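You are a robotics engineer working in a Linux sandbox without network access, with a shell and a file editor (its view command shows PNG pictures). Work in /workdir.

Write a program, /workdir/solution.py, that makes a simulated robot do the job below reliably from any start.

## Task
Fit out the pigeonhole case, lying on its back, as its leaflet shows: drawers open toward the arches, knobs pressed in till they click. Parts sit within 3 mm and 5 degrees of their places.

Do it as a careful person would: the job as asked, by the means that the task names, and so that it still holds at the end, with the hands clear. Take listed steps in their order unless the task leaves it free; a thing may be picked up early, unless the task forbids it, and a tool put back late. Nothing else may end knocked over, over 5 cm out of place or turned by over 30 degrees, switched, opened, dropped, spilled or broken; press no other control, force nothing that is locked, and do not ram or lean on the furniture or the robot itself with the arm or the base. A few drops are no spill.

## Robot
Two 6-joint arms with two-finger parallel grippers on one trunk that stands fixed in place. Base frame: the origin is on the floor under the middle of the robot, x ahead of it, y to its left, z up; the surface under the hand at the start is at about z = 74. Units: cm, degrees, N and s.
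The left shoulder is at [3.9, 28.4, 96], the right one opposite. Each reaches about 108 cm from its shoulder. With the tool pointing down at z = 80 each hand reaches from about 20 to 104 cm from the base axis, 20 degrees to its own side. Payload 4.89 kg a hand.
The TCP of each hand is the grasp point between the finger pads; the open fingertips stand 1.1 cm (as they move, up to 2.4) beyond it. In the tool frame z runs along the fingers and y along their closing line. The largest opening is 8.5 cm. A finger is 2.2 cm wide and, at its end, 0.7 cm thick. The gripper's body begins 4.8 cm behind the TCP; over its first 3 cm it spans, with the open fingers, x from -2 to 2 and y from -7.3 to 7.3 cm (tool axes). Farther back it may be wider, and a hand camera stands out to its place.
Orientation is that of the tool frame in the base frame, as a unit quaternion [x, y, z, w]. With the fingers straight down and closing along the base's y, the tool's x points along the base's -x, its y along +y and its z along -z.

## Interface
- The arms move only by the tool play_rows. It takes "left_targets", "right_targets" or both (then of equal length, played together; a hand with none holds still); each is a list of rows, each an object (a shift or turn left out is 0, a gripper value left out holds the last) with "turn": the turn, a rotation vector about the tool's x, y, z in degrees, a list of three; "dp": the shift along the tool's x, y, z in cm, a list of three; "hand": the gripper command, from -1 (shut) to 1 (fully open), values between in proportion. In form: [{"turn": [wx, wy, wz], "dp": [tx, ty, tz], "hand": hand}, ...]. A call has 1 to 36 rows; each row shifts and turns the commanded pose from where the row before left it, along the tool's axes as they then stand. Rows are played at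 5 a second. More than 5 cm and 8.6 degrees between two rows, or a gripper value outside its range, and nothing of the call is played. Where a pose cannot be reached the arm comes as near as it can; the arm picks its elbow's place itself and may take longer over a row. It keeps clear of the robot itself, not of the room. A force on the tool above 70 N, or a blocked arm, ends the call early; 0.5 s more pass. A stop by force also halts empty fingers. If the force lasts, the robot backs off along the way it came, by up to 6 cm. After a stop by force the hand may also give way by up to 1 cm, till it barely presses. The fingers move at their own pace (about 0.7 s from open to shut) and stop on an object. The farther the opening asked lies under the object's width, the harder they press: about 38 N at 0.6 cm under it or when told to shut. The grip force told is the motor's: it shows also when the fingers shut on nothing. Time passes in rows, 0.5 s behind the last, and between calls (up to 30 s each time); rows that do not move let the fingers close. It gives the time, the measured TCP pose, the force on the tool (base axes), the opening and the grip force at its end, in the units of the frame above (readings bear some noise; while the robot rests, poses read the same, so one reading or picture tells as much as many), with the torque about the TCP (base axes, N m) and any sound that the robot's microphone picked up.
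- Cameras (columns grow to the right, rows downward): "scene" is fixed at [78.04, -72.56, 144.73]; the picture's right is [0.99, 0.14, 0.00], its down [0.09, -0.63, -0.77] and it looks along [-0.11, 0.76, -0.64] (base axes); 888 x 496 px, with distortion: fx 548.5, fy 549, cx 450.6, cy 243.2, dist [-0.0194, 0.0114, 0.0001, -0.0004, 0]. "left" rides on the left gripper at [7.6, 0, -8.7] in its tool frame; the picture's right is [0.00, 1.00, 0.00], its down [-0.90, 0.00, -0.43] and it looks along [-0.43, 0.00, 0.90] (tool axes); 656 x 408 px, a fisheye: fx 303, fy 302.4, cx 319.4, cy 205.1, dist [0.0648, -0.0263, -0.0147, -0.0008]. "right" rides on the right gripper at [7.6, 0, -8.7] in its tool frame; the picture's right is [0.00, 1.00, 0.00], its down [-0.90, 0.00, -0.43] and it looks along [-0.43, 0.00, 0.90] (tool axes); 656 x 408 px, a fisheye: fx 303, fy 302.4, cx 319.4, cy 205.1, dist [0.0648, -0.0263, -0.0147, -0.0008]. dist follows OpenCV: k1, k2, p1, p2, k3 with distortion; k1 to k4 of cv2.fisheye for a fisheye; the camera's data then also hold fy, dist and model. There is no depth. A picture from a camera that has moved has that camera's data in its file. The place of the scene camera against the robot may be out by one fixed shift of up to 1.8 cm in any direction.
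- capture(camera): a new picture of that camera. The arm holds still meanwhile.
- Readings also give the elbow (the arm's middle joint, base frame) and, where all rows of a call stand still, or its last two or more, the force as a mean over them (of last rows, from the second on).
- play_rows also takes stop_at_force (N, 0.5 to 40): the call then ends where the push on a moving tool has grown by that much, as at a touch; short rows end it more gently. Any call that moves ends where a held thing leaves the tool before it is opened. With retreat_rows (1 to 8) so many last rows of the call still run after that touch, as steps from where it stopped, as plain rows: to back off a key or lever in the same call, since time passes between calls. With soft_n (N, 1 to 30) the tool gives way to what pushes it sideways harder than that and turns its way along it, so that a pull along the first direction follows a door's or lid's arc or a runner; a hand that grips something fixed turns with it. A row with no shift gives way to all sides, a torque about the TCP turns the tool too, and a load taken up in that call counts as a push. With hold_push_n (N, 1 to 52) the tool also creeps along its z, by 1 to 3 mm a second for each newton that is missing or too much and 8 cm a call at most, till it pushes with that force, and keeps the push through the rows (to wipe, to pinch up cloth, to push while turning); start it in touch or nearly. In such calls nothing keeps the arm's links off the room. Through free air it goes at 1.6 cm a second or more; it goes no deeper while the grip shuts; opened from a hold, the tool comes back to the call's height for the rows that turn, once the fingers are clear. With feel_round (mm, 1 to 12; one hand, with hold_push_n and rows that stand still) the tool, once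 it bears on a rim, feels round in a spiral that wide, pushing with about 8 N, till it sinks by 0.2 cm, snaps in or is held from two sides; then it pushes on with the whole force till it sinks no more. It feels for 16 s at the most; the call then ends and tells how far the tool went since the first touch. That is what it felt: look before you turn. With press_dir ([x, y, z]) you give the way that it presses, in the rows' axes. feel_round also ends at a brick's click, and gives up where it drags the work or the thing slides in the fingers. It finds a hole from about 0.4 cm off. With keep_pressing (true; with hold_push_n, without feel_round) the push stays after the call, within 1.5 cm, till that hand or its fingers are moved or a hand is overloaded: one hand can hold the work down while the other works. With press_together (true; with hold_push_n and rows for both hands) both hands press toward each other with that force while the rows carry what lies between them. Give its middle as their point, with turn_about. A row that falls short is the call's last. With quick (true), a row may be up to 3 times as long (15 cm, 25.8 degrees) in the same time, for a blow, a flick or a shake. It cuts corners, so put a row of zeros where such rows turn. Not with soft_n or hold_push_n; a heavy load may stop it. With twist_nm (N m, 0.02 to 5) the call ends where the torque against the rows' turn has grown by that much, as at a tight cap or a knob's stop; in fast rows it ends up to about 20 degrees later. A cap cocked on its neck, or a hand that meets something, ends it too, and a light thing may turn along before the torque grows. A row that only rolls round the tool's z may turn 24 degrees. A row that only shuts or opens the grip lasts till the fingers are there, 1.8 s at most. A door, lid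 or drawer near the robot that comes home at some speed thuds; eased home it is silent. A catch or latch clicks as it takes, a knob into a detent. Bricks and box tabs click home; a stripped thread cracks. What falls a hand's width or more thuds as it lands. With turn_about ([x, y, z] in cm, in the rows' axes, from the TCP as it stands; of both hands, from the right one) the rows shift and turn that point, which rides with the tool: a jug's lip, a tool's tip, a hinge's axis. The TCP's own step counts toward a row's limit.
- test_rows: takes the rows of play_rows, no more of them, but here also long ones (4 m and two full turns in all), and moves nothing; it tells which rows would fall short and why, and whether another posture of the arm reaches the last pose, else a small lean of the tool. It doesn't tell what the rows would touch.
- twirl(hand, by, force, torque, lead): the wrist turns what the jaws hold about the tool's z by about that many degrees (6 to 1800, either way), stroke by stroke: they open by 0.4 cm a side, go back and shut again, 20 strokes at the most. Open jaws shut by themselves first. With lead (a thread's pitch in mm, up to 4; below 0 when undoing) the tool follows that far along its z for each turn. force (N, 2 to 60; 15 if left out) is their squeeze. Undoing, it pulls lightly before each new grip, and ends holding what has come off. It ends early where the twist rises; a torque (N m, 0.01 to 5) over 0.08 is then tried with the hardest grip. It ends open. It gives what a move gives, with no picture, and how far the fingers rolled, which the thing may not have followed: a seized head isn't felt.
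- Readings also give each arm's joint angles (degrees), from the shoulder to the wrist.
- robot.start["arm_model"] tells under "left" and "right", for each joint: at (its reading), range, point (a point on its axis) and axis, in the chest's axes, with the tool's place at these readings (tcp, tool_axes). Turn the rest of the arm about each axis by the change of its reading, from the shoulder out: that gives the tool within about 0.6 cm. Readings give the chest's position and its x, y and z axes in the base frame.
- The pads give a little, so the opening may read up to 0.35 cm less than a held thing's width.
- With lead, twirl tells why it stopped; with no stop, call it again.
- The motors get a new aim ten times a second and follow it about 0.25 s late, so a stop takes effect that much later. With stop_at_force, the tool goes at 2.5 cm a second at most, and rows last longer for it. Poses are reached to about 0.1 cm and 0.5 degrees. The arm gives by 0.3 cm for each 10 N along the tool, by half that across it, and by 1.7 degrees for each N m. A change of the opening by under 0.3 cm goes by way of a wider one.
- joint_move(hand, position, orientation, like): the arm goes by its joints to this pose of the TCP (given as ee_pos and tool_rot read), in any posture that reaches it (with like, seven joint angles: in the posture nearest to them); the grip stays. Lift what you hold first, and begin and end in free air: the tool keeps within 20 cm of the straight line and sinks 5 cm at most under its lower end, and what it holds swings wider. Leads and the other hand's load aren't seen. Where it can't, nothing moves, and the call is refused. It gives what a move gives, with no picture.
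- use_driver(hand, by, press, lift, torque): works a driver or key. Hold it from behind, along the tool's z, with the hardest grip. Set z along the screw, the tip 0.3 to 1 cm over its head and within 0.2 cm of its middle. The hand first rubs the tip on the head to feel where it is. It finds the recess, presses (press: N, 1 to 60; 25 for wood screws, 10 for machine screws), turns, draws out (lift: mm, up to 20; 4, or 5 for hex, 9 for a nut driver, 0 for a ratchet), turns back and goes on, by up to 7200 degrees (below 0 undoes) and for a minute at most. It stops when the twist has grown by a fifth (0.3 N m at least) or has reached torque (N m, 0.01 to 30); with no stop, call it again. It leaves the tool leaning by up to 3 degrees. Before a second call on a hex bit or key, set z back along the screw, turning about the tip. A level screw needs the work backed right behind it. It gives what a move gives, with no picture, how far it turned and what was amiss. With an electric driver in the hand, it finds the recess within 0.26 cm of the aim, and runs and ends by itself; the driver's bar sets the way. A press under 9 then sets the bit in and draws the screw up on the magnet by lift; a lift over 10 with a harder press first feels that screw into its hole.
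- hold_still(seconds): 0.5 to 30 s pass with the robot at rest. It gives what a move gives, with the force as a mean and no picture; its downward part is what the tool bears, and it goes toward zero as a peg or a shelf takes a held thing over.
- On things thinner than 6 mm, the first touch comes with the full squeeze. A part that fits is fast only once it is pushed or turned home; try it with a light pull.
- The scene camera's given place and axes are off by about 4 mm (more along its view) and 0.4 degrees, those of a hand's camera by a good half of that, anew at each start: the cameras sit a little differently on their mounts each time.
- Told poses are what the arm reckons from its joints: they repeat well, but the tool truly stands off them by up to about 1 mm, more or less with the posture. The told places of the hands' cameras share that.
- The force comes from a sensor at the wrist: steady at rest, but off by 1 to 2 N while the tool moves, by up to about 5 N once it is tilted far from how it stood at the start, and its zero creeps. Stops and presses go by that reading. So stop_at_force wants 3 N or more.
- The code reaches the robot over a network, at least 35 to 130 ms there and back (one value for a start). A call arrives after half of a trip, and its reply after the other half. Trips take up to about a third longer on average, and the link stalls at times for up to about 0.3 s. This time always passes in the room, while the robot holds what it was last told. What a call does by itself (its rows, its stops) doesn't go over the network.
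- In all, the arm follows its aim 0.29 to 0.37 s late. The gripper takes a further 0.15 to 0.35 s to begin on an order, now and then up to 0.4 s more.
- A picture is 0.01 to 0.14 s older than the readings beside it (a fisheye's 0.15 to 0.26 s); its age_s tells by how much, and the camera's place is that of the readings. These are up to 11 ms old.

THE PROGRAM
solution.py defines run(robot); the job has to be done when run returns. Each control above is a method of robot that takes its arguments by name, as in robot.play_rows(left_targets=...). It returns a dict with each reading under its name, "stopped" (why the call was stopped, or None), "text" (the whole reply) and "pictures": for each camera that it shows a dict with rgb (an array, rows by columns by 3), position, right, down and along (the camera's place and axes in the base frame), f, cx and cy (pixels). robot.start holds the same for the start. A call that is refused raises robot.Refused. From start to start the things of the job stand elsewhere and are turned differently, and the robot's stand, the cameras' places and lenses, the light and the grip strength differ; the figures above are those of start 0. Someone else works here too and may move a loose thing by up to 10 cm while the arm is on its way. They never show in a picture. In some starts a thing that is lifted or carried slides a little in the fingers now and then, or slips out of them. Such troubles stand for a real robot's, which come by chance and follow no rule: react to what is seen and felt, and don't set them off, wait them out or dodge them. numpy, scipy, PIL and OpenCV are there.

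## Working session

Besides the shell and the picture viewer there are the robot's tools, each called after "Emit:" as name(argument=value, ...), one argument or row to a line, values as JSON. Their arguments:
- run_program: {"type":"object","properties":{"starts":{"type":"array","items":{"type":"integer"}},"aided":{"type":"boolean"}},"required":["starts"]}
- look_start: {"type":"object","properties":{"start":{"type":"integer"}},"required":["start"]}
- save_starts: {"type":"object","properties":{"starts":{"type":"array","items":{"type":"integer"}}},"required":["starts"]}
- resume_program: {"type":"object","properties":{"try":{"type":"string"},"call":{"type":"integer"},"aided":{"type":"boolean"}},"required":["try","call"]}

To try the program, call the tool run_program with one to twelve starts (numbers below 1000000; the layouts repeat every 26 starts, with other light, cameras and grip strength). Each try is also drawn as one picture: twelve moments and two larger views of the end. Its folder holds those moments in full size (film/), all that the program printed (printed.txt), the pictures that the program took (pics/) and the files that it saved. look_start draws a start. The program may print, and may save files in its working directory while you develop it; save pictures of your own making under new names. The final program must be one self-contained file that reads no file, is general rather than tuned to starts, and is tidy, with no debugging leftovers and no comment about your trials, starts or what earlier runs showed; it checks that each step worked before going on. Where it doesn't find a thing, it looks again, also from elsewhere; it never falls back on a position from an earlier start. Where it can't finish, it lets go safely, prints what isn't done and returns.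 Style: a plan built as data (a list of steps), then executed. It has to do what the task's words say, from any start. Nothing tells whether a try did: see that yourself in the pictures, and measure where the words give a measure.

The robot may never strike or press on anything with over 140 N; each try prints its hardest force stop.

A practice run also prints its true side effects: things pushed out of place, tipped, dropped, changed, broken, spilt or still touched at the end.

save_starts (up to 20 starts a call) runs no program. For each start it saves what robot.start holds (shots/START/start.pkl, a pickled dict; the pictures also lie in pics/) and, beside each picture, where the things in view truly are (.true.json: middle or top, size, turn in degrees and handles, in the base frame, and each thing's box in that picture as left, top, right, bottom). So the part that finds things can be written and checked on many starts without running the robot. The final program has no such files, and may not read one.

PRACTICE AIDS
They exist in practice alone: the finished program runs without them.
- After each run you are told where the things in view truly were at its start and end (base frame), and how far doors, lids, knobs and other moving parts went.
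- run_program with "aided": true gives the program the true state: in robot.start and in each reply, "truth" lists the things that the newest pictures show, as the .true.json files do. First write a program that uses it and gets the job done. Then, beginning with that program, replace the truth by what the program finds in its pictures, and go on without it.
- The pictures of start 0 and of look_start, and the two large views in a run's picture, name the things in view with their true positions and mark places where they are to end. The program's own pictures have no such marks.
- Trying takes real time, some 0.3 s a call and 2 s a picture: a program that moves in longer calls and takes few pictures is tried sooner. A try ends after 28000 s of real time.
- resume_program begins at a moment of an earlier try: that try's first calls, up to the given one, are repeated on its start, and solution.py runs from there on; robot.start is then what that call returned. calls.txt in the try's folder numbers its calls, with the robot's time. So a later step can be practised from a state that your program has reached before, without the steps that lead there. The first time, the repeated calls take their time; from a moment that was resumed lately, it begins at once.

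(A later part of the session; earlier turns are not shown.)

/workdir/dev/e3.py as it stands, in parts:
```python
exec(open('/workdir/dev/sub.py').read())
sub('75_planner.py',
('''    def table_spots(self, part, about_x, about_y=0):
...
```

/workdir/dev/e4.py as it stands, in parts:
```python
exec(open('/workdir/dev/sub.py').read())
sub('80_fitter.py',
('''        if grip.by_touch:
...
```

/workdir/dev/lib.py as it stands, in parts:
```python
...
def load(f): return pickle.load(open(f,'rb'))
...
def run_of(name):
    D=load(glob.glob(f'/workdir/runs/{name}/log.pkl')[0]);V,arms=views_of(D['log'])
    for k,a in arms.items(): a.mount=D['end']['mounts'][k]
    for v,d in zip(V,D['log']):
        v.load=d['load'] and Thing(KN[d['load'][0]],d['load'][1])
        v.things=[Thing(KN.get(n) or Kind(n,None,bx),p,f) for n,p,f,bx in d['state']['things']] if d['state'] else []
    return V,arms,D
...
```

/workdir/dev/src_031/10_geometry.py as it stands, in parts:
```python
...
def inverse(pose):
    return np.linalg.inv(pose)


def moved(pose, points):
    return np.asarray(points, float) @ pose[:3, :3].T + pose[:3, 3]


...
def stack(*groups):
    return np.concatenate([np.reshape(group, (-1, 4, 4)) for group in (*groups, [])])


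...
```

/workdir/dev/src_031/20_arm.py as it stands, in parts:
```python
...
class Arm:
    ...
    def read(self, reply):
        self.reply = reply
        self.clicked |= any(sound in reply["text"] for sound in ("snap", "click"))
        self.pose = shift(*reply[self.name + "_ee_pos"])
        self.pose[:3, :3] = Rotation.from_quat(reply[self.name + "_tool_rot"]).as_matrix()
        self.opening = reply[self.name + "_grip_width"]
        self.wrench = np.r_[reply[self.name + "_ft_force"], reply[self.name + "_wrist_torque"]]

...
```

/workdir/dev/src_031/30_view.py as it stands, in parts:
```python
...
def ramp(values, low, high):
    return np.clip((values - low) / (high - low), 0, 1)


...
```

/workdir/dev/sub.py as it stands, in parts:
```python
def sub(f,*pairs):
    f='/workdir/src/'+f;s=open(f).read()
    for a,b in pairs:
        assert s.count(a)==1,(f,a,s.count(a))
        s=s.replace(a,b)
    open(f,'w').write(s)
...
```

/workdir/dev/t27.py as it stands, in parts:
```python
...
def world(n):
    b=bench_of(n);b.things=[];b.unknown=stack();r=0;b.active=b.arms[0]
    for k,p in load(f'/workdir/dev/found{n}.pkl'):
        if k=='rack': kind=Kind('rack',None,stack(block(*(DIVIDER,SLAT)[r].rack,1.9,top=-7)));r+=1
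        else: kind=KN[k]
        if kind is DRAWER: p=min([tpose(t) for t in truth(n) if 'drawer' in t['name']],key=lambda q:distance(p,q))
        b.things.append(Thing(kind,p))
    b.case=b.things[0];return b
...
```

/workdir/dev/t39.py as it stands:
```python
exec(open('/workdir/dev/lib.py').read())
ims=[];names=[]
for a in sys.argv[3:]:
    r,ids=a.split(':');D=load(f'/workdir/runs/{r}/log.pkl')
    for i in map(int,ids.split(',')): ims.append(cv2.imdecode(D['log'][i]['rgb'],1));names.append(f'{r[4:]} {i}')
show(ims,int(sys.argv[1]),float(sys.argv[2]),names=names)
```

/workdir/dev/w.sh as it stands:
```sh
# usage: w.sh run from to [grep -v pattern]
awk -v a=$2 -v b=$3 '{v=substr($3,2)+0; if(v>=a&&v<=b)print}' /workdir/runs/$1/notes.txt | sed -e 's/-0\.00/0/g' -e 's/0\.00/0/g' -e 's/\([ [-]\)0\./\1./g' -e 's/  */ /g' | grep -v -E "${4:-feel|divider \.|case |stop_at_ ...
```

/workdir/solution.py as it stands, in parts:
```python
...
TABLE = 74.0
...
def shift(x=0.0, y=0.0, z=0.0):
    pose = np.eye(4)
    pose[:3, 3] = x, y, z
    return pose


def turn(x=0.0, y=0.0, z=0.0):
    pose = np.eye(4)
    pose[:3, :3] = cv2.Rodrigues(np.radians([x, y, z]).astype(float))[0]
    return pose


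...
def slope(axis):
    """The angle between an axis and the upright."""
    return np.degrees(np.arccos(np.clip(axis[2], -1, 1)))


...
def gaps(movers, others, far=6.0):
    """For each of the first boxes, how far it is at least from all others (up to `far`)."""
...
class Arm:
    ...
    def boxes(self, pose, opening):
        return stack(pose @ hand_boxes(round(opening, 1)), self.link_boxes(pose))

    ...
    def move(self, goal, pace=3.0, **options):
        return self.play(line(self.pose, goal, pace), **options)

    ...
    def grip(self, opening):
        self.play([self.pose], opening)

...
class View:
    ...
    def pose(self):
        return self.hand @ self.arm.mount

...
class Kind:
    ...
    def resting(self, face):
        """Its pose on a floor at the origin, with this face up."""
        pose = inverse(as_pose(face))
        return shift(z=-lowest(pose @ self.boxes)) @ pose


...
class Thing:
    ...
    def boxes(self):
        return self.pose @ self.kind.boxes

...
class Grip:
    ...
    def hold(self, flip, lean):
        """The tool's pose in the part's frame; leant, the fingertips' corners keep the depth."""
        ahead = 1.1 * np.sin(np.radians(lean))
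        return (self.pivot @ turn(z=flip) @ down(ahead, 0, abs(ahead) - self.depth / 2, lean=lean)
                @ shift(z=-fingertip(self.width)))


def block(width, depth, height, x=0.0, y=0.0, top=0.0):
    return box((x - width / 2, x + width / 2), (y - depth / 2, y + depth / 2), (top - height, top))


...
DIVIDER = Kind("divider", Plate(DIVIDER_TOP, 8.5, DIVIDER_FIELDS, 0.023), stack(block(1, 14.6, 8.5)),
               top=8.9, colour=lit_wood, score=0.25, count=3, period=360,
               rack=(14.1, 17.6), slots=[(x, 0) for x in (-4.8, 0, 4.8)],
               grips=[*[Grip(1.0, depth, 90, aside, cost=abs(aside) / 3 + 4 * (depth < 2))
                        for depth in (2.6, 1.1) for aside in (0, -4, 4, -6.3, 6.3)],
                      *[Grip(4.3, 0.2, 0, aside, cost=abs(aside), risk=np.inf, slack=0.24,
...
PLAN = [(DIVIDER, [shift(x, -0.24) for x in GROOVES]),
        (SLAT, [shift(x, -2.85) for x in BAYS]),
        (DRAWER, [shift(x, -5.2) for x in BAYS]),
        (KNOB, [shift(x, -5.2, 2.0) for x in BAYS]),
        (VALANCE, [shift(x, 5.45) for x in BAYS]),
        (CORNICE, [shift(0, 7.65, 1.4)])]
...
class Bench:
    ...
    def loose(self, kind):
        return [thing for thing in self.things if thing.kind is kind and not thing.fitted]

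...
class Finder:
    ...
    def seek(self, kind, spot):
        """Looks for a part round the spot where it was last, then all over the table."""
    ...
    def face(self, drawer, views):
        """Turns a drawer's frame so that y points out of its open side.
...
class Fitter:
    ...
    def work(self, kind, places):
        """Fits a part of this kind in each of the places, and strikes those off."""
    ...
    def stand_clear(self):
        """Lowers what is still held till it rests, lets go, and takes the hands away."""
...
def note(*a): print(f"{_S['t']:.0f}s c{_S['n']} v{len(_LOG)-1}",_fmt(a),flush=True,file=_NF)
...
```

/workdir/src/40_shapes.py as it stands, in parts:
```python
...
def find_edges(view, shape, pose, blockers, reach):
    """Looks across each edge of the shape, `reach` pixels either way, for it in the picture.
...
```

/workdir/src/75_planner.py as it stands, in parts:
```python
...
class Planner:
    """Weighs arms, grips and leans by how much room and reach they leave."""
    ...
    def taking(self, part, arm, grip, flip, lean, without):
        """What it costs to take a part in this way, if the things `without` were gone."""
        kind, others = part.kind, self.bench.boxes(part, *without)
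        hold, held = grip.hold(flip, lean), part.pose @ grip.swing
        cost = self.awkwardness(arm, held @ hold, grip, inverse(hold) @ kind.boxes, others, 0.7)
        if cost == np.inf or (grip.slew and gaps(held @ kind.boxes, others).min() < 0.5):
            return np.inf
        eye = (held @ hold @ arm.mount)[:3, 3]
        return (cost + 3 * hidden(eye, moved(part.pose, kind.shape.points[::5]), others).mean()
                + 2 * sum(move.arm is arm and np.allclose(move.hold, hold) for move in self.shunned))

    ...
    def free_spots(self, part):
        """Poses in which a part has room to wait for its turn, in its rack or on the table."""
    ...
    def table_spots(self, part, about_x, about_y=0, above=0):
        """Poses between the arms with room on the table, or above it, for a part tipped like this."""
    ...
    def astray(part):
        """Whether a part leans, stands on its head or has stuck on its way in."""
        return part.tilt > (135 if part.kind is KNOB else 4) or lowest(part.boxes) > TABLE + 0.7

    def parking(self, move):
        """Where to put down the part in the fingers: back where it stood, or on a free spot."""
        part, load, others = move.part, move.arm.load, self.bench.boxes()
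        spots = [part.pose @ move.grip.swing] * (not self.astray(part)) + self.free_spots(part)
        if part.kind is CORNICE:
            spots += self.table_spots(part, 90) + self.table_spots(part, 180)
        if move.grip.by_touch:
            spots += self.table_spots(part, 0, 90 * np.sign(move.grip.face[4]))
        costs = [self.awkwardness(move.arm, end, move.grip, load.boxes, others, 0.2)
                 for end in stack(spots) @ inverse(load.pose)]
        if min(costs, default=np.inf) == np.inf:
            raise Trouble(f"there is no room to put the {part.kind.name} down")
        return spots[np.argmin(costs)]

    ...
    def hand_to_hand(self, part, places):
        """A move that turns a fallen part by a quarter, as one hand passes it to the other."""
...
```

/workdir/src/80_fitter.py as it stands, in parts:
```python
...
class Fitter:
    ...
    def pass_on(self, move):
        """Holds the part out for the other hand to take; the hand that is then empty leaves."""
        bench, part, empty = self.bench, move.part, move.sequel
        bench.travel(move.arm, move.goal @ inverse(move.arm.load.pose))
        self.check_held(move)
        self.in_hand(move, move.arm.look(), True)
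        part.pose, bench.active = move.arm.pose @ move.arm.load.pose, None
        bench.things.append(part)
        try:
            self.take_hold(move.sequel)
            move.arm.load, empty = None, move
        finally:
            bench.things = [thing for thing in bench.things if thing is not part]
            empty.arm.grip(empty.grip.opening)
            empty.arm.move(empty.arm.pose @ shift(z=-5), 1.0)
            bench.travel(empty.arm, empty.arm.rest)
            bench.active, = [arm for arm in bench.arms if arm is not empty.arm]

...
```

```bash
cd /workdir; export OMP_NUM_THREADS=1; python dev/t39.py 4 0.56 035_start124:19,20,22,26; python - <<'E'
import pickle,numpy as np
np.set_printoptions(precision=1,suppress=True,linewidth=170)
for d in pickle.load(open('/workdir/dev/drops.pkl','rb')):
    T=[t for t in d[7] if d[3] in t['name']]
    print(d[0],d[3],'spot',np.array(d[5]).ravel()[:3],[tuple(np.round(t['centre'])) for t in T if np.hypot(*(np.array(t['centre'])-np.array(d[5]).ravel()[:3])[:2])<30][:4])
E
cat > dev/x4.txt <<'E'
ds=sorted(b.loose(DIVIDER),key=lambda t:t.pose[0,3]);b.things.remove(ds[1]);b.things.remove(ds[2])
f.finder.seek(DIVIDER,np.array([55,33,77.]))
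places=list(PLAN[0][1])
try: f.work(DIVIDER,places)
except Trouble as t: note('trouble',t)
note('left',len(places));f.stand_clear()
E
python dev/mk124.py dev/s124.pkl "$(cat dev/x4.txt)"; python -m py_compile solution.py
```

```text
0 divider spot [50.8 32.1 77. ] [(np.float64(48.0), np.float64(31.0), np.float64(80.0)), (np.float64(45.0), np.float64(34.0), np.float64(79.0)), (np.float64(49.0), np.float64(30.0), np.float64(79.0))]
0 slat spot [79.7 -9.4 77. ] [(np.float64(79.0), np.float64(-10.0), np.float64(79.0))]
0 drawer spot [40.2  9.6 77. ] []
0 valance spot [71.6  2.2 77. ] [(np.float64(68.0), np.float64(-6.0), np.float64(75.0))]
0 knob spot [86.9 -3.7 77. ] []
0 drawer spot [41.4 18.8 77. ] []
0 slat spot [62.3 14.8 77. ] [(np.float64(65.0), np.float64(10.0), np.float64(75.0))]
0 divider spot [45.3 33.6 77. ] [(np.float64(45.0), np.float64(34.0), np.float64(79.0))]
5 divider spot [49.7 26.1 77. ] [(np.float64(45.0), np.float64(28.0), np.float64(80.0)), (np.float64(46.0), np.float64(26.0), np.float64(79.0))]
5 slat spot [70.3 -5.2 77. ] [(np.float64(66.0), np.float64(-2.0), np.float64(79.0))]
5 drawer spot [38.1  8.6 77. ] [(np.float64(36.0), np.float64(14.0), np.float64(76.0))]
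5 valance spot [77.8 13.9 77. ] [(np.float64(76.0), np.float64(14.0), np.float64(74.0))]
5 knob spot [65.  -4.6 77. ] []
5 drawer spot [47.3 -2.4 77. ] [(np.float64(43.0), np.float64(9.0), np.float64(76.0)), (np.float64(35.0), np.float64(14.0), np.float64(76.0))]
5 slat spot [ 80.8 -11.6  77. ] [(np.float64(81.0), np.float64(-12.0), np.float64(80.0))]
10 slat spot [ 55.9 -44.5  77. ] [(np.float64(57.0), np.float64(-59.0), np.float64(80.0))]
10 drawer spot [ 33.7 -14.9  77. ] [(np.float64(20.0), np.float64(-26.0), np.float64(76.0))]
10 valance spot [ 41.8 -52.8  77. ] [(np.float64(37.0), np.float64(-57.0), np.float64(74.0))]
10 knob spot [ 52.7 -58.1  77. ] []
10 drawer spot [ 40.8 -21.   77. ] [(np.float64(24.0), np.float64(-23.0), np.float64(78.0))]
10 slat spot [ 54.5 -52.8  77. ] [(np.float64(49.0), np.float64(-58.0), np.float64(79.0)), (np.float64(54.0), np.float64(-54.0), np.float64(76.0)), (np.float64(63.0), np.float64(-60.0), np.float64(76.0))]
10 divider spot [ 50.  -23.6  77. ] [(np.float64(50.0), np.float64(-24.0), np.float64(79.0))]
16 divider spot [57.7 30.9 77. ] [(np.float64(49.0), np.float64(37.0), np.float64(79.0)), (np.float64(57.0), np.float64(36.0), np.float64(84.0))]
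16 slat spot [89.   2.1 77. ] [(np.float64(86.0), np.float64(-3.0), np.float64(79.0)), (np.float64(86.0), np.float64(-0.0), np.float64(80.0))]
16 drawer spot [65.3 31.1 77. ] [(np.float64(66.0), np.float64(28.0), np.float64(77.0))]
16 valance spot [69.4 -1.2 77. ] [(np.float64(60.0), np.float64(-10.0), np.float64(74.0))]
16 knob spot [71.2 -4.3 77. ] []
16 drawer spot [41.8 20.5 77. ] [(np.float64(36.0), np.float64(33.0), np.float64(78.0)), (np.float64(45.0), np.float64(23.0), np.float64(77.0))]
16 slat spot [92.2  4.3 77. ] [(np.float64(96.0), np.float64(-0.0), np.float64(80.0))]
16 divider spot [49.2 39.5 77. ] [(np.float64(49.0), np.float64(41.0), np.float64(80.0)), (np.float64(49.0), np.float64(37.0), np.float64(79.0)), (np.float64(57.0), np.float64(36.0), np.float64(84.0))]
20 divider spot [59.8 30.5 77. ] [(np.float64(56.0), np.float64(34.0), np.float64(76.0))]
20 slat spot [85.6 11.1 77. ] [(np.float64(78.0), np.float64(14.0), np.float64(75.0))]
20 drawer spot [42.6 29.  77. ] [(np.float64(43.0), np.float64(20.0), np.float64(78.0)), (np.float64(53.0), np.float64(15.0), np.float64(76.0)), (np.float64(46.0), np.float64(8.0), np.float64(76.0))]
20 valance spot [62.8  5.8 77. ] [(np.float64(62.0), np.float64(4.0), np.float64(74.0))]
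20 knob spot [58.1  9.7 77. ] []
20 drawer spot [47.9 19.8 77. ] [(np.float64(50.0), np.float64(15.0), np.float64(79.0)), (np.float64(54.0), np.float64(15.0), np.float64(76.0)), (np.float64(45.0), np.float64(8.0), np.float64(76.0))]
20 slat spot [86.2 -2.6 77. ] [(np.float64(75.0), np.float64(-0.0), np.float64(75.0))]
20 divider spot [56.6 35.  77. ] [(np.float64(57.0), np.float64(32.0), np.float64(77.0)), (np.float64(58.0), np.float64(34.0), np.float64(76.0))]
```

View /workdir/pics/a.png

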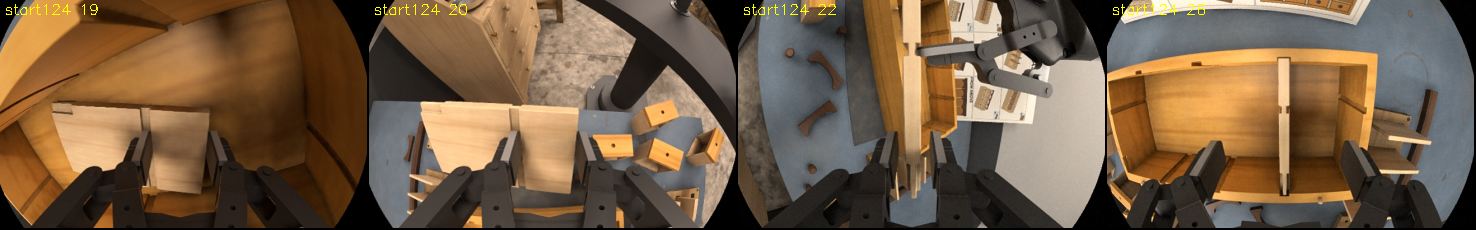

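Emit:
resume_program(
  try="031_start124",
  call=617,
)

```text
start 124: the program ran to its end; ended at 1321 s after 136 calls; force stops 0; side effects: none; picture: runs/036_start124/film.png
truly, at the start (base frame, cm): pigeonhole case middle [74.0, 17.9, 79.2], turned 144.0 degrees; grooved divider middle [45.5, 40.5, 78.6], turned -45.0 degrees; grooved divider middle [48.9, 37.1, 78.6], turned -45.0 degrees; grooved divider middle [52.3, 33.7, 78.6], turned -45.0 degrees; shelf slat middle [83.2, -5.9, 78.6], turned -45.0 degrees; stamp drawer middle [42.7, 20.6, 78.2], turned -66.0 degrees; arched valance middle [64.0, -2.4, 74.4], turned 72.0 degrees; shelf slat middle [86.3, -2.8, 78.6], turned -45.0 degrees; stamp drawer middle [37.2, 14.7, 78.2], turned -27.0 degrees; arched valance middle [74.4, -22.5, 74.4], turned -39.0 degrees; shelf slat middle [89.4, 0.4, 78.6], turned -45.0 degrees; stamp drawer middle [31.3, 29.6, 78.2], turned -175.0 degrees; arched valance middle [59.9, 5.4, 74.4], turned -7.0 degrees; shelf slat middle [92.6, 3.5, 78.6], turned -45.0 degrees; stamp drawer middle [49.2, 12.2, 78.2], turned -41.0 degrees; arched valance middle [90.5, -21.3, 74.4], turned 44.0 degrees
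truly, at the end (base frame, cm): pigeonhole case middle [74.0, 18.0, 79.2], turned 144.0 degrees; grooved divider middle [51.1, 16.2, 75.8], turned -158.0 degrees; grooved divider middle [44.6, 39.6, 79.5], turned -45.0 degrees; grooved divider middle [80.8, 13.3, 79.0], turned 144.0 degrees; shelf slat middle [83.2, -5.9, 78.6], turned -45.0 degrees; stamp drawer middle [40.3, 19.5, 78.6], turned -74.0 degrees; arched valance middle [64.0, -2.4, 74.4], turned 72.0 degrees; shelf slat middle [86.3, -2.8, 78.6], turned -45.0 degrees; stamp drawer middle [37.0, 14.3, 78.4], turned -27.0 degrees; arched valance middle [74.4, -22.5, 74.4], turned -39.0 degrees; shelf slat middle [89.4, 0.4, 78.6], turned -45.0 degrees; stamp drawer middle [31.3, 29.6, 78.2], turned -175.0 degrees; arched valance middle [59.9, 5.4, 74.4], turned -7.0 degrees; shelf slat middle [92.6, 3.5, 78.6], turned -45.0 degrees; stamp drawer middle [45.3, 8.2, 75.9], turned -46.0 degrees; arched valance middle [90.5, -21.3, 74.4], turned 44.0 degrees
```

```bash
cd /workdir; sh dev/w.sh 036_start124 0 199 "feel|rebate|case|stop_at" | head -70
```

```text
1095s c32 v10 rummage [1.40 1.38 1.38] [77.44 21.13 75.32] 89.78
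1095s c32 v10 rummage [1.26 1.24 1.24] [45.03 40.04 83.68] 7.06
1095s c32 v10 rummage [.72 .67 .64] [44.94 38.97 77.42] 88.81
1095s c32 v10 rummage [.76 .67 .64] [83.24 19.49 85.06] 4.68
1170s c64 v20 rummage [.98 .98 .90] [88.11 8.48 83.79] 86.71
1170s c64 v20 move divider True left [70.35 16.45 75.29] 90.22 G(4.3,0.2,0,1.5,0.0) 12.08 8.03 5.39
1211s c69 v21 pick .96 .95 [.05 -.08 .02 -.29 0 0]
1219s c72 v22 pick .91 .92 [-.03 .01 -.02 -.01 0 0]
1239s c89 v22 pinch 5.00 4.00 [1.40 -2.90 11.00 -.36 .01 -.04]
1242s c91 v22 pinch 4.81 10.70 [-.90 -.50 11.20 -.37 -.04 .05]
1244s c93 v22 pinch 4.36 10.10 [-1.50 .60 9.90 -.24 .08 .04]
1245s c95 v23 shut 4.36 [.05 0 .40 0 .38 0] .58 [0 -.02 -.04 0 0 0]
1252s c99 v24 held .69 .69 [.02 .01 -.01 0 .36 0]
1262s c103 v25 pick .97 .85 [.02 .07 .15 1.04 0 -1.02]
1271s c106 v26 pick .85 .54 [.01 .02 .01 .02 0 -.02]
1278s c114 v27 shut 1.01 [0 0 .05 0 .17 0] 0 [0 0 0 0 0 0]
1288s c117 v27 trouble the divider is not seen in the fingers
1288s c117 v27 recover divider True left [51.31 16.31 99.46] 45.69 G(4.3,0.2,0,1.5,0.0) 12.08 44.88 5.39
1289s c118 v27 trouble there is no room to put the divider down
1289s c118 v27 recover divider True left [51.31 16.31 99.46] 45.69 G(4.3,0.2,0,1.5,0.0) 12.08 44.88 5.39
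1290s c119 v27 trouble there is no room to put the divider down
1290s c119 v27 recover divider True left [51.31 16.31 99.46] 45.69 G(4.3,0.2,0,1.5,0.0) 12.08 44.88 5.39
1291s c120 v27 trouble there is no room to put the divider down
1291s c120 v27 recover divider True left [51.31 16.31 99.46] 45.69 G(4.3,0.2,0,1.5,0.0) 12.08 44.88 5.39
1292s c121 v27 trouble there is no room to put the divider down
1292s c121 v27 recover divider True left [51.31 16.31 99.46] 45.69 G(4.3,0.2,0,1.5,0.0) 12.08 44.88 5.39
1294s c122 v27 trouble there is no room to put the divider down
1294s c122 v27 recover divider True left [51.31 16.31 99.46] 45.69 G(4.3,0.2,0,1.5,0.0) 12.08 44.88 5.39
1295s c123 v27 trouble there is no room to put the divider down
1295s c123 v27 recover divider True left [51.31 16.31 99.46] 45.69 G(4.3,0.2,0,1.5,0.0) 12.08 44.88 5.39
1296s c124 v27 trouble there is no room to put the divider down
1296s c124 v27 recover divider True left [51.31 16.31 99.46] 45.69 G(4.3,0.2,0,1.5,0.0) 12.08 44.88 5.39
1298s c125 v27 trouble there is no room to put the divider down
1298s c125 v27 recover divider True left [51.31 16.31 99.46] 45.69 G(4.3,0.2,0,1.5,0.0) 12.08 44.88 5.39
1299s c126 v27 trouble there is no room to put the divider down
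1299s c126 v27 recover divider True left [51.31 16.31 99.46] 45.69 G(4.3,0.2,0,1.5,0.0) 12.08 44.88 5.39
1300s c127 v27 trouble there is no room to put the divider down
1300s c127 v27 recover divider True left [51.31 16.31 99.46] 45.69 G(4.3,0.2,0,1.5,0.0) 12.08 44.88 5.39
1302s c128 v27 trouble there is no room to put the divider down
1302s c128 v27 recover divider True left [51.31 16.31 99.46] 45.69 G(4.3,0.2,0,1.5,0.0) 12.08 44.88 5.39
1303s c129 v27 trouble there is no room to put the divider down
1303s c129 v27 recover divider True left [51.31 16.31 99.46] 45.69 G(4.3,0.2,0,1.5,0.0) 12.08 44.88 5.39
1304s c130 v27 trouble there is no room to put the divider down
1304s c130 v27 recover divider True left [51.31 16.31 99.46] 45.69 G(4.3,0.2,0,1.5,0.0) 12.08 44.88 5.39
1306s c131 v27 trouble there is no room to put the divider down
1306s c131 v27 trouble too much went wrong with the divider
1306s c131 v27 left 3
1313s c133 v27 > play_rows [] heard: thud
1320s c136 v27 END
```

```bash
cd /workdir; export OMP_NUM_THREADS=1; python dev/t39.py 4 0.56 036_start124:2,5,15,21,24,25,26,27; cat > dev/t108.py <<'E'
exec(open('/workdir/dev/lib.py').read())
V,arms,D=run_of('036_start124')
for i in(25,26,27):
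    v=V[i];t=[t for t in v.things if t.kind is DIVIDER and t.pose[2,3]>95][0];B=stack(*[x.boxes for x in v.things if x is not t])
    p,seen,ac,c=find_edges(v,DIVIDER.shape,t.pose,B,5);print(i,v.arm.name,v.opening,moved(inverse(t.pose),v.eye),len(p),ramp(c,2,12).sum())
E
python dev/t108.py
```

```text
25 right 2.45 [ 0.38 15.15 13.56] 105 100.13234728934755
26 right 2.45 [ 0.32 15.01  7.14] 56 44.53570084729551
27 right 1.01 [ 0.13 15.06  6.95] 20 17.708521044865325
```

View /workdir/pics/a.png

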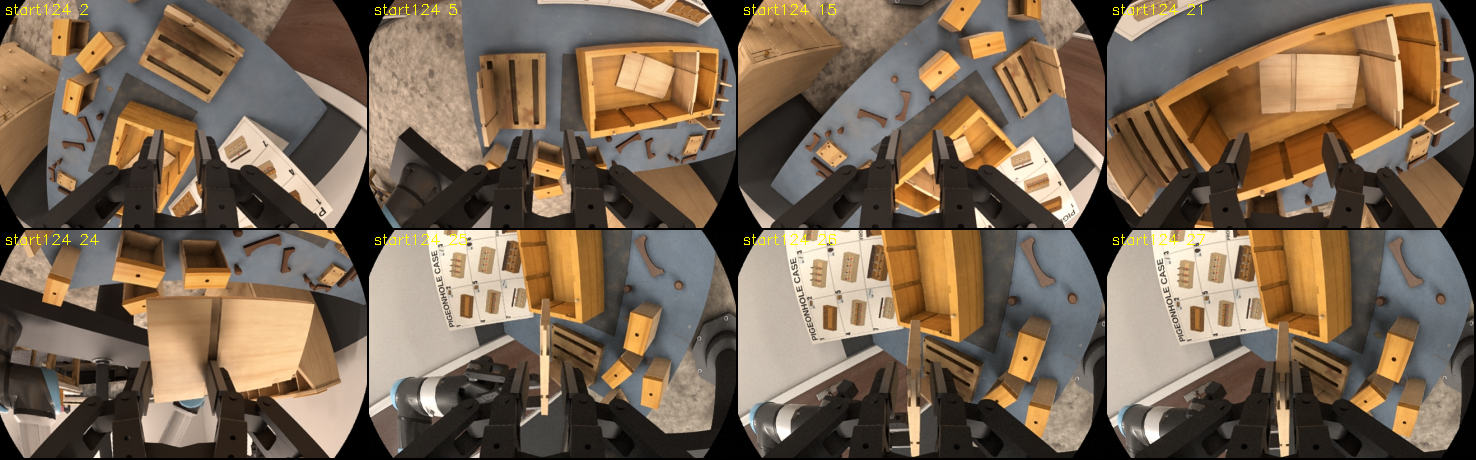

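```bash
cd /workdir; export OMP_NUM_THREADS=1; cp dev/final_031.py solution.py; cat > dev/e5.py <<'E'
exec(open('/workdir/dev/sub.py').read())
sub('75_planner.py',
('''        if move.grip.by_touch:
            spots += self.table_spots(part, 0, 90 * np.sign(move.grip.face[4]))
''',''),
('''        spots = [part.pose @ move.grip.swing] * (not self.astray(part)) + self.free_spots(part)
''','''        back = move.grip.by_touch or not self.astray(part)
        spots = [part.pose @ move.grip.swing] * back + self.free_spots(part)
'''),
('''        eye = (held @ hold @ arm.mount)[:3, 3]
''','''        if kind is DIVIDER and (inverse(hold) @ grip.pivot)[0, 0] * grip.aside > 3:
            cost += 8       # the camera would see next to nothing of it
        eye = (held @ hold @ arm.mount)[:3, 3]
'''))
sub('80_fitter.py',
('''        bench, part, empty = self.bench, move.part, move.sequel
''','''        bench, part, empty, origin = self.bench, move.part, move.sequel, move.part.pose
'''),
('''            bench.things = [thing for thing in bench.things if thing is not part]
            empty''','''            bench.things, part.pose = [thing for thing in bench.things if thing is not part], origin
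            empty'''))
E
python dev/e5.py; cat > dev/t109.py <<'E'
exec(open('/workdir/dev/t27.py').read().split("if __name__")[0])
g=DIVIDER.grips[2]
for fl in(0,180): h=g.hold(fl,0);print(g.aside,fl,(inverse(h)@g.pivot)[0,0]*g.aside,'part middle x in tool',inverse(h)[0,3])
rng=np.random.default_rng(int(sys.argv[1]))
for n in map(int,sys.argv[2:]):
    b=world(n);P=Planner(b);d=b.loose(DIVIDER)[0];b.slots={DIVIDER:[t.pose for t in b.loose(DIVIDER)]};o=f'{n}:';T=time.time();home=d.pose
    for where in('case','case','case','table','table'):
        for _ in range(3000):
            r=DIVIDER.resting((0,0,0,0,rng.choice([-90,90]),0));r=shift(*-(r@DIVIDER.middle)[:2,3])@r
            if where=='case': p=b.case.pose@shift(rng.uniform(-9,9),rng.uniform(-3,3),-8.48)@turn(z=rng.uniform(0,360))@r
            else: p=shift(*home[:2,3]+rng.uniform(-22,22,2),TABLE)@turn(z=rng.uniform(0,360))@r
            q=moved(inverse(b.table),(p@DIVIDER.middle)[:3,3])
            if gaps(p@DIVIDER.boxes,b.boxes(d)).min()>0 and q[0]>2 and q[1]>2 and (where=='case' or gaps(p@DIVIDER.boxes,stack(b.case.pose@block(34,17,9))).min()>0): break
        else: continue
        d.pose=p;P.taking.cache_clear()
        tk=[a.name[0] for a in b.arms if min(P.taking(d,a,g,fl,0,()) for g in DIVIDER.grips[10:] if slope((p@g.pivot)[:3,2])<90 for fl in(0,180))<99]
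        m=tk and P.hand_to_hand(d,PLAN[0][1])
        o+=f" {where[0]}[{''.join(tk)}]"+(f'{m.arm.name[0]}{m.cost:.0f}+{m.sequel.cost:.0f}a{m.sequel.grip.aside}' if m else '-')
    print(o,f'{time.time()-T:.0f}s',flush=True)
E
(timeout 200 python dev/t109.py 0 0 2 4 6 8 10 12 > /tmp/a.txt 2>&1 &  timeout 200 python dev/t109.py 1 14 16 18 20 22 24 25 > /tmp/b.txt 2>&1; wait); cat /tmp/a.txt; tail -n +3 /tmp/b.txt
```

```text
4 0 -4.0 part middle x in tool 3.9999999999999996
4 180 4.0 part middle x in tool -4.0
0: c[lr]l4+4a4 c[lr]r4+4a4 c[]- t[]- t[l]l3+4a4 40s
2: c[]- c[]- c[lr]l4+5a4 t[l]l3+5a4 t[l]l3+5a4 39s
4: c[lr]r4+4a4 c[]- c[lr]r4+4a4 t[]- t[l]l3+4a4 39s
6: c[]- c[r]- c[r]- t[r]- t[r]- 49s
14: c[lr]l4+4a4 c[]- c[]- t[l]l3+4a4 t[l]l3+4a4 34s
16: c[lr]l4+4a4 c[lr]l4+4a4 c[lr]l4+4a4 t[lr]l3+4a4 t[]- 62s
18: c[lr]r4+4a4 c[lr]r4+4a4 c[lr]l4+4a4 t[lr]r3+4a4 t[lr]r3+4a4 83s
```

```bash
cd /workdir; ls; ls dev | head -100; wc -l src/*.py; cat dev/final.sh
```

```text
__pycache__
dev
layouts.txt
pics
plotlay.py
runs
shots
solution.py
src
start0
b124.py
base.py
cal0.npy
cal0l.npy
cal0r.npy
collect.py
drops.pkl
e.py
e1.py
e2.py
e3.py
e4.py
e5.py
ends.py
ends2.py
exp1.py
exp2.py
fin.py
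final.sh
final_026.py
final_030.py
final_031.py
found0.pkl
found1.pkl
found10.pkl
found11.pkl
found12.pkl
found13.pkl
found14.pkl
found15.pkl
found16.pkl
found17.pkl
found18.pkl
found19.pkl
found2.pkl
found20.pkl
found21.pkl
found22.pkl
found23.pkl
found24.pkl
found3.pkl
found4.pkl
found5.pkl
found6.pkl
found7.pkl
found8.pkl
found9.pkl
fw.py
held.pkl
hook.py
hook_fall.py
hook_flip.py
lib.py
lines.py
m1.py
m2.py
mk.sh
mk124.py
mont.py
nt.sh
old_fitter.py
ortho.py
rum.py
rum0.pkl
rum10.pkl
rum16.pkl
rum20.pkl
rum5.pkl
s124.pkl
s81.pkl
s85.pkl
src_018
src_019
src_020
src_021
src_022
src_023
src_025
src_026
src_027a
src_030
src_031
sub.py
t1.py
t10.py
t100.py
t101.py
t102.py
t103.py
t104.py
t105.py
t106.py
t107.py
t108.py
t109.py
t11.py
t12.py
t13.py
t14.py
t15.py
    24 src/00_head.py
   112 src/10_geometry.py
   190 src/20_arm.py
   190 src/30_view.py
   211 src/40_shapes.py
    68 src/45_rods.py
   237 src/50_parts.py
   232 src/60_bench.py
   231 src/70_finder.py
   224 src/75_planner.py
   430 src/80_fitter.py
  2149 total
cd /workdir && cat src/*.py | grep -v -E '^ *note\(' | python -c "import sys;sys.stdout.write(sys.stdin.read().rstrip()+'\n')" > solution.py
```

```bash
cd /workdir; export OMP_NUM_THREADS=1; cat dev/t101.py; time python dev/t101.py 0 2>&1 | tail -30
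```

```text
"""dry run of carry_out/lift/pass_on/recover with a stub robot and stub vision"""
exec(open('/workdir/dev/t27.py').read().split("if __name__")[0])
def fit(views,shape,pose,*a,**k): return pose,1.0
FAIL=[]
def agreement(view,shape,pose,blockers): return 0.0 if FAIL and view.arm is FAIL[0] else 1.0
class Rob:
    class Refused(Exception): pass
    def __init__(s,b): s.b=b;s.width=1;s.rows=0
    def reply(s):
        r={'text':'click','stopped':None}
        for a in s.b.arms:
            r.update({a.name+'_ee_pos':a.pose[:3,3],a.name+'_tool_rot':Rotation.from_matrix(a.pose[:3,:3]).as_quat(),a.name+'_grip_width':a.opening,a.name+'_ft_force':np.zeros(3),a.name+'_wrist_torque':np.zeros(3)})
        return r
    def hold_still(s,seconds): return s.reply()
    def capture(s,camera): return {'pictures':{camera:_PIC}}
    def play_rows(s,**k):
        import json;json.dumps(k)
        for a in s.b.arms:
            for row in k.get(a.name+'_targets',[]):
                assert np.linalg.norm(row['dp'])<5 and np.linalg.norm(row['turn'])<8.6
                a.pose=a.pose@as_pose(np.r_[row['dp'],row['turn']]);assert a.joints(a.pose) is not None
                if 'hand' in row: a.opening=(row['hand']+1)*4.25 or (s.width[a] if a in s.width else 0)
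        return s.reply()
for n in map(int,sys.argv[1:]):
    b=world(n);b.unknown=stack(b.table @ box((0, b.length), (0, TABLE_DEPTH), (0, 10.2)));b.calibrated=list(b.arms);R=Rob(b);f=Fitter(b);T=time.time()
    for a in b.arms: a.robot=R;a.pose=a.rest;a.opening=8.5
    f.finder.take_stock=lambda *k:None;f.finder.measure=lambda v,k,p,*a:(p,1.0);b.fit_case=lambda p:True
    f.push_home=lambda *a:0.0
    def note(*a):
        if a[0]=="trouble": print("  ",a[1])
    again=[];f.look_again=lambda part:again.append(round(part.tilt))
    plan=f.planner.plan
    def planned(kind,places):
        m=plan(kind,places);R.width={l.arm:l.grip.width for l in (m,m.sequel) if l}
        if m.sequel and not again and not getattr(R,'once',0): R.once=1;FAIL.append(m.sequel.arm)
        else: FAIL.clear()
        if kind is CORNICE: print('  cornice',round(m.part.tilt),m.arm.name,bool(m.sequel),'fail' if FAIL else '')
        return m
    f.planner.plan=planned
    for kind,places in PLAN:
        if kind is CORNICE: c=b.loose(CORNICE)[0];c.pose=CORNICE.flips(c.pose)[-1]
        f.work(kind,list(places))
    f.stand_clear();print(n,'fitted',sum(t.fitted for t in b.things),'looked again',again,[a.load for a in b.arms],f'{time.time()-T:.0f}s',flush=True)
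  cornice 180 right True fail
   the cornice is not where it was
  cornice 180 right True 
  cornice 90 left True 
  cornice 0 right False 
0 fitted 20 looked again [0] [None, None] 167s
real	2m48.296s
user	2m37.190s
sys	0m0.207s
```

```bash
cd /workdir; export OMP_NUM_THREADS=1; cat dev/t27.py; (timeout 400 python dev/t27.py 2 6 > /tmp/a.txt 2>&1 &) ; timeout 400 python dev/t27.py 9 12 > /tmp/b.txt 2>&1; sleep 5; cat /tmp/a.txt /tmp/b.txt | cut -c1-250 | tail -40
```

```text
exec(open('/workdir/dev/lib.py').read())
def note(*a): pass
def world(n):
    b=bench_of(n);b.things=[];b.unknown=stack();r=0;b.active=b.arms[0]
    for k,p in load(f'/workdir/dev/found{n}.pkl'):
        if k=='rack': kind=Kind('rack',None,stack(block(*(DIVIDER,SLAT)[r].rack,1.9,top=-7)));r+=1
        else: kind=KN[k]
        if kind is DRAWER: p=min([tpose(t) for t in truth(n) if 'drawer' in t['name']],key=lambda q:distance(p,q))
        b.things.append(Thing(kind,p))
    b.case=b.things[0];return b
if __name__=='__main__':
  for n in map(int,sys.argv[1:]):
    b=world(n);P=Planner(b);o=f'{n}:';T=time.time()
    for kind,places in PLAN:
        o+=' '+kind.name[:3].upper();places=list(places)
        for leg in range(9):
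            parts=[t for t in b.things if t.kind is kind and not t.fitted]
            if not parts: break
            try: m=P.plan(kind,places)
            except Trouble: o+=' FAIL';break
            home=m.place is not None
            lean=round(np.degrees(np.arcsin((m.part.pose@m.hold)[2,0])))
            o+=' '+m.arm.name[0]+(f'{lean}' if lean else '')+(f'a{m.grip.aside}' if m.grip.aside else '')+(f's{m.grip.slew}' if m.grip.slew else '')+('L' if any(m.grip.face) else '')+(f'w' if m.grip.width!=kind.grips[0].width else '')+(f'({m.cost:.0f})' if m.cost>2.5 else '')+('' if home else '>')
            b.things.remove(m.part);b.things.append(Thing(kind,m.goal,home));b.active=m.arm
            places=[p for p in places if p is not m.place]
    print(o,f'{time.time()-T:.0f}s',flush=True)
2: DIV l l l SLA l l10 l10 l10 DRA l l l l KNO l l l(4) l-10a-0.45(4) VAL l l-10 l-10(3) lw> l COR r40(5)> l 37s
6: DIV r r r SLA r r r r DRA r r r r KNO r r r r10 VAL r r r ra0.9(3) COR r 7s
9: DIV l l l SLA r r10 l10 l20(3) DRA l l lw l KNO l l l r VAL l l lw> l r50a0.9(10)> l COR r10> l 16s
12: DIV l l l SLA r r r10 l-20(4) DRA l l l l KNO l r l-30a0.45(8) l-20a0.5Lw(6)> l20a0.3L(4) VAL l l r r-10 COR r40(4) 46s
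```

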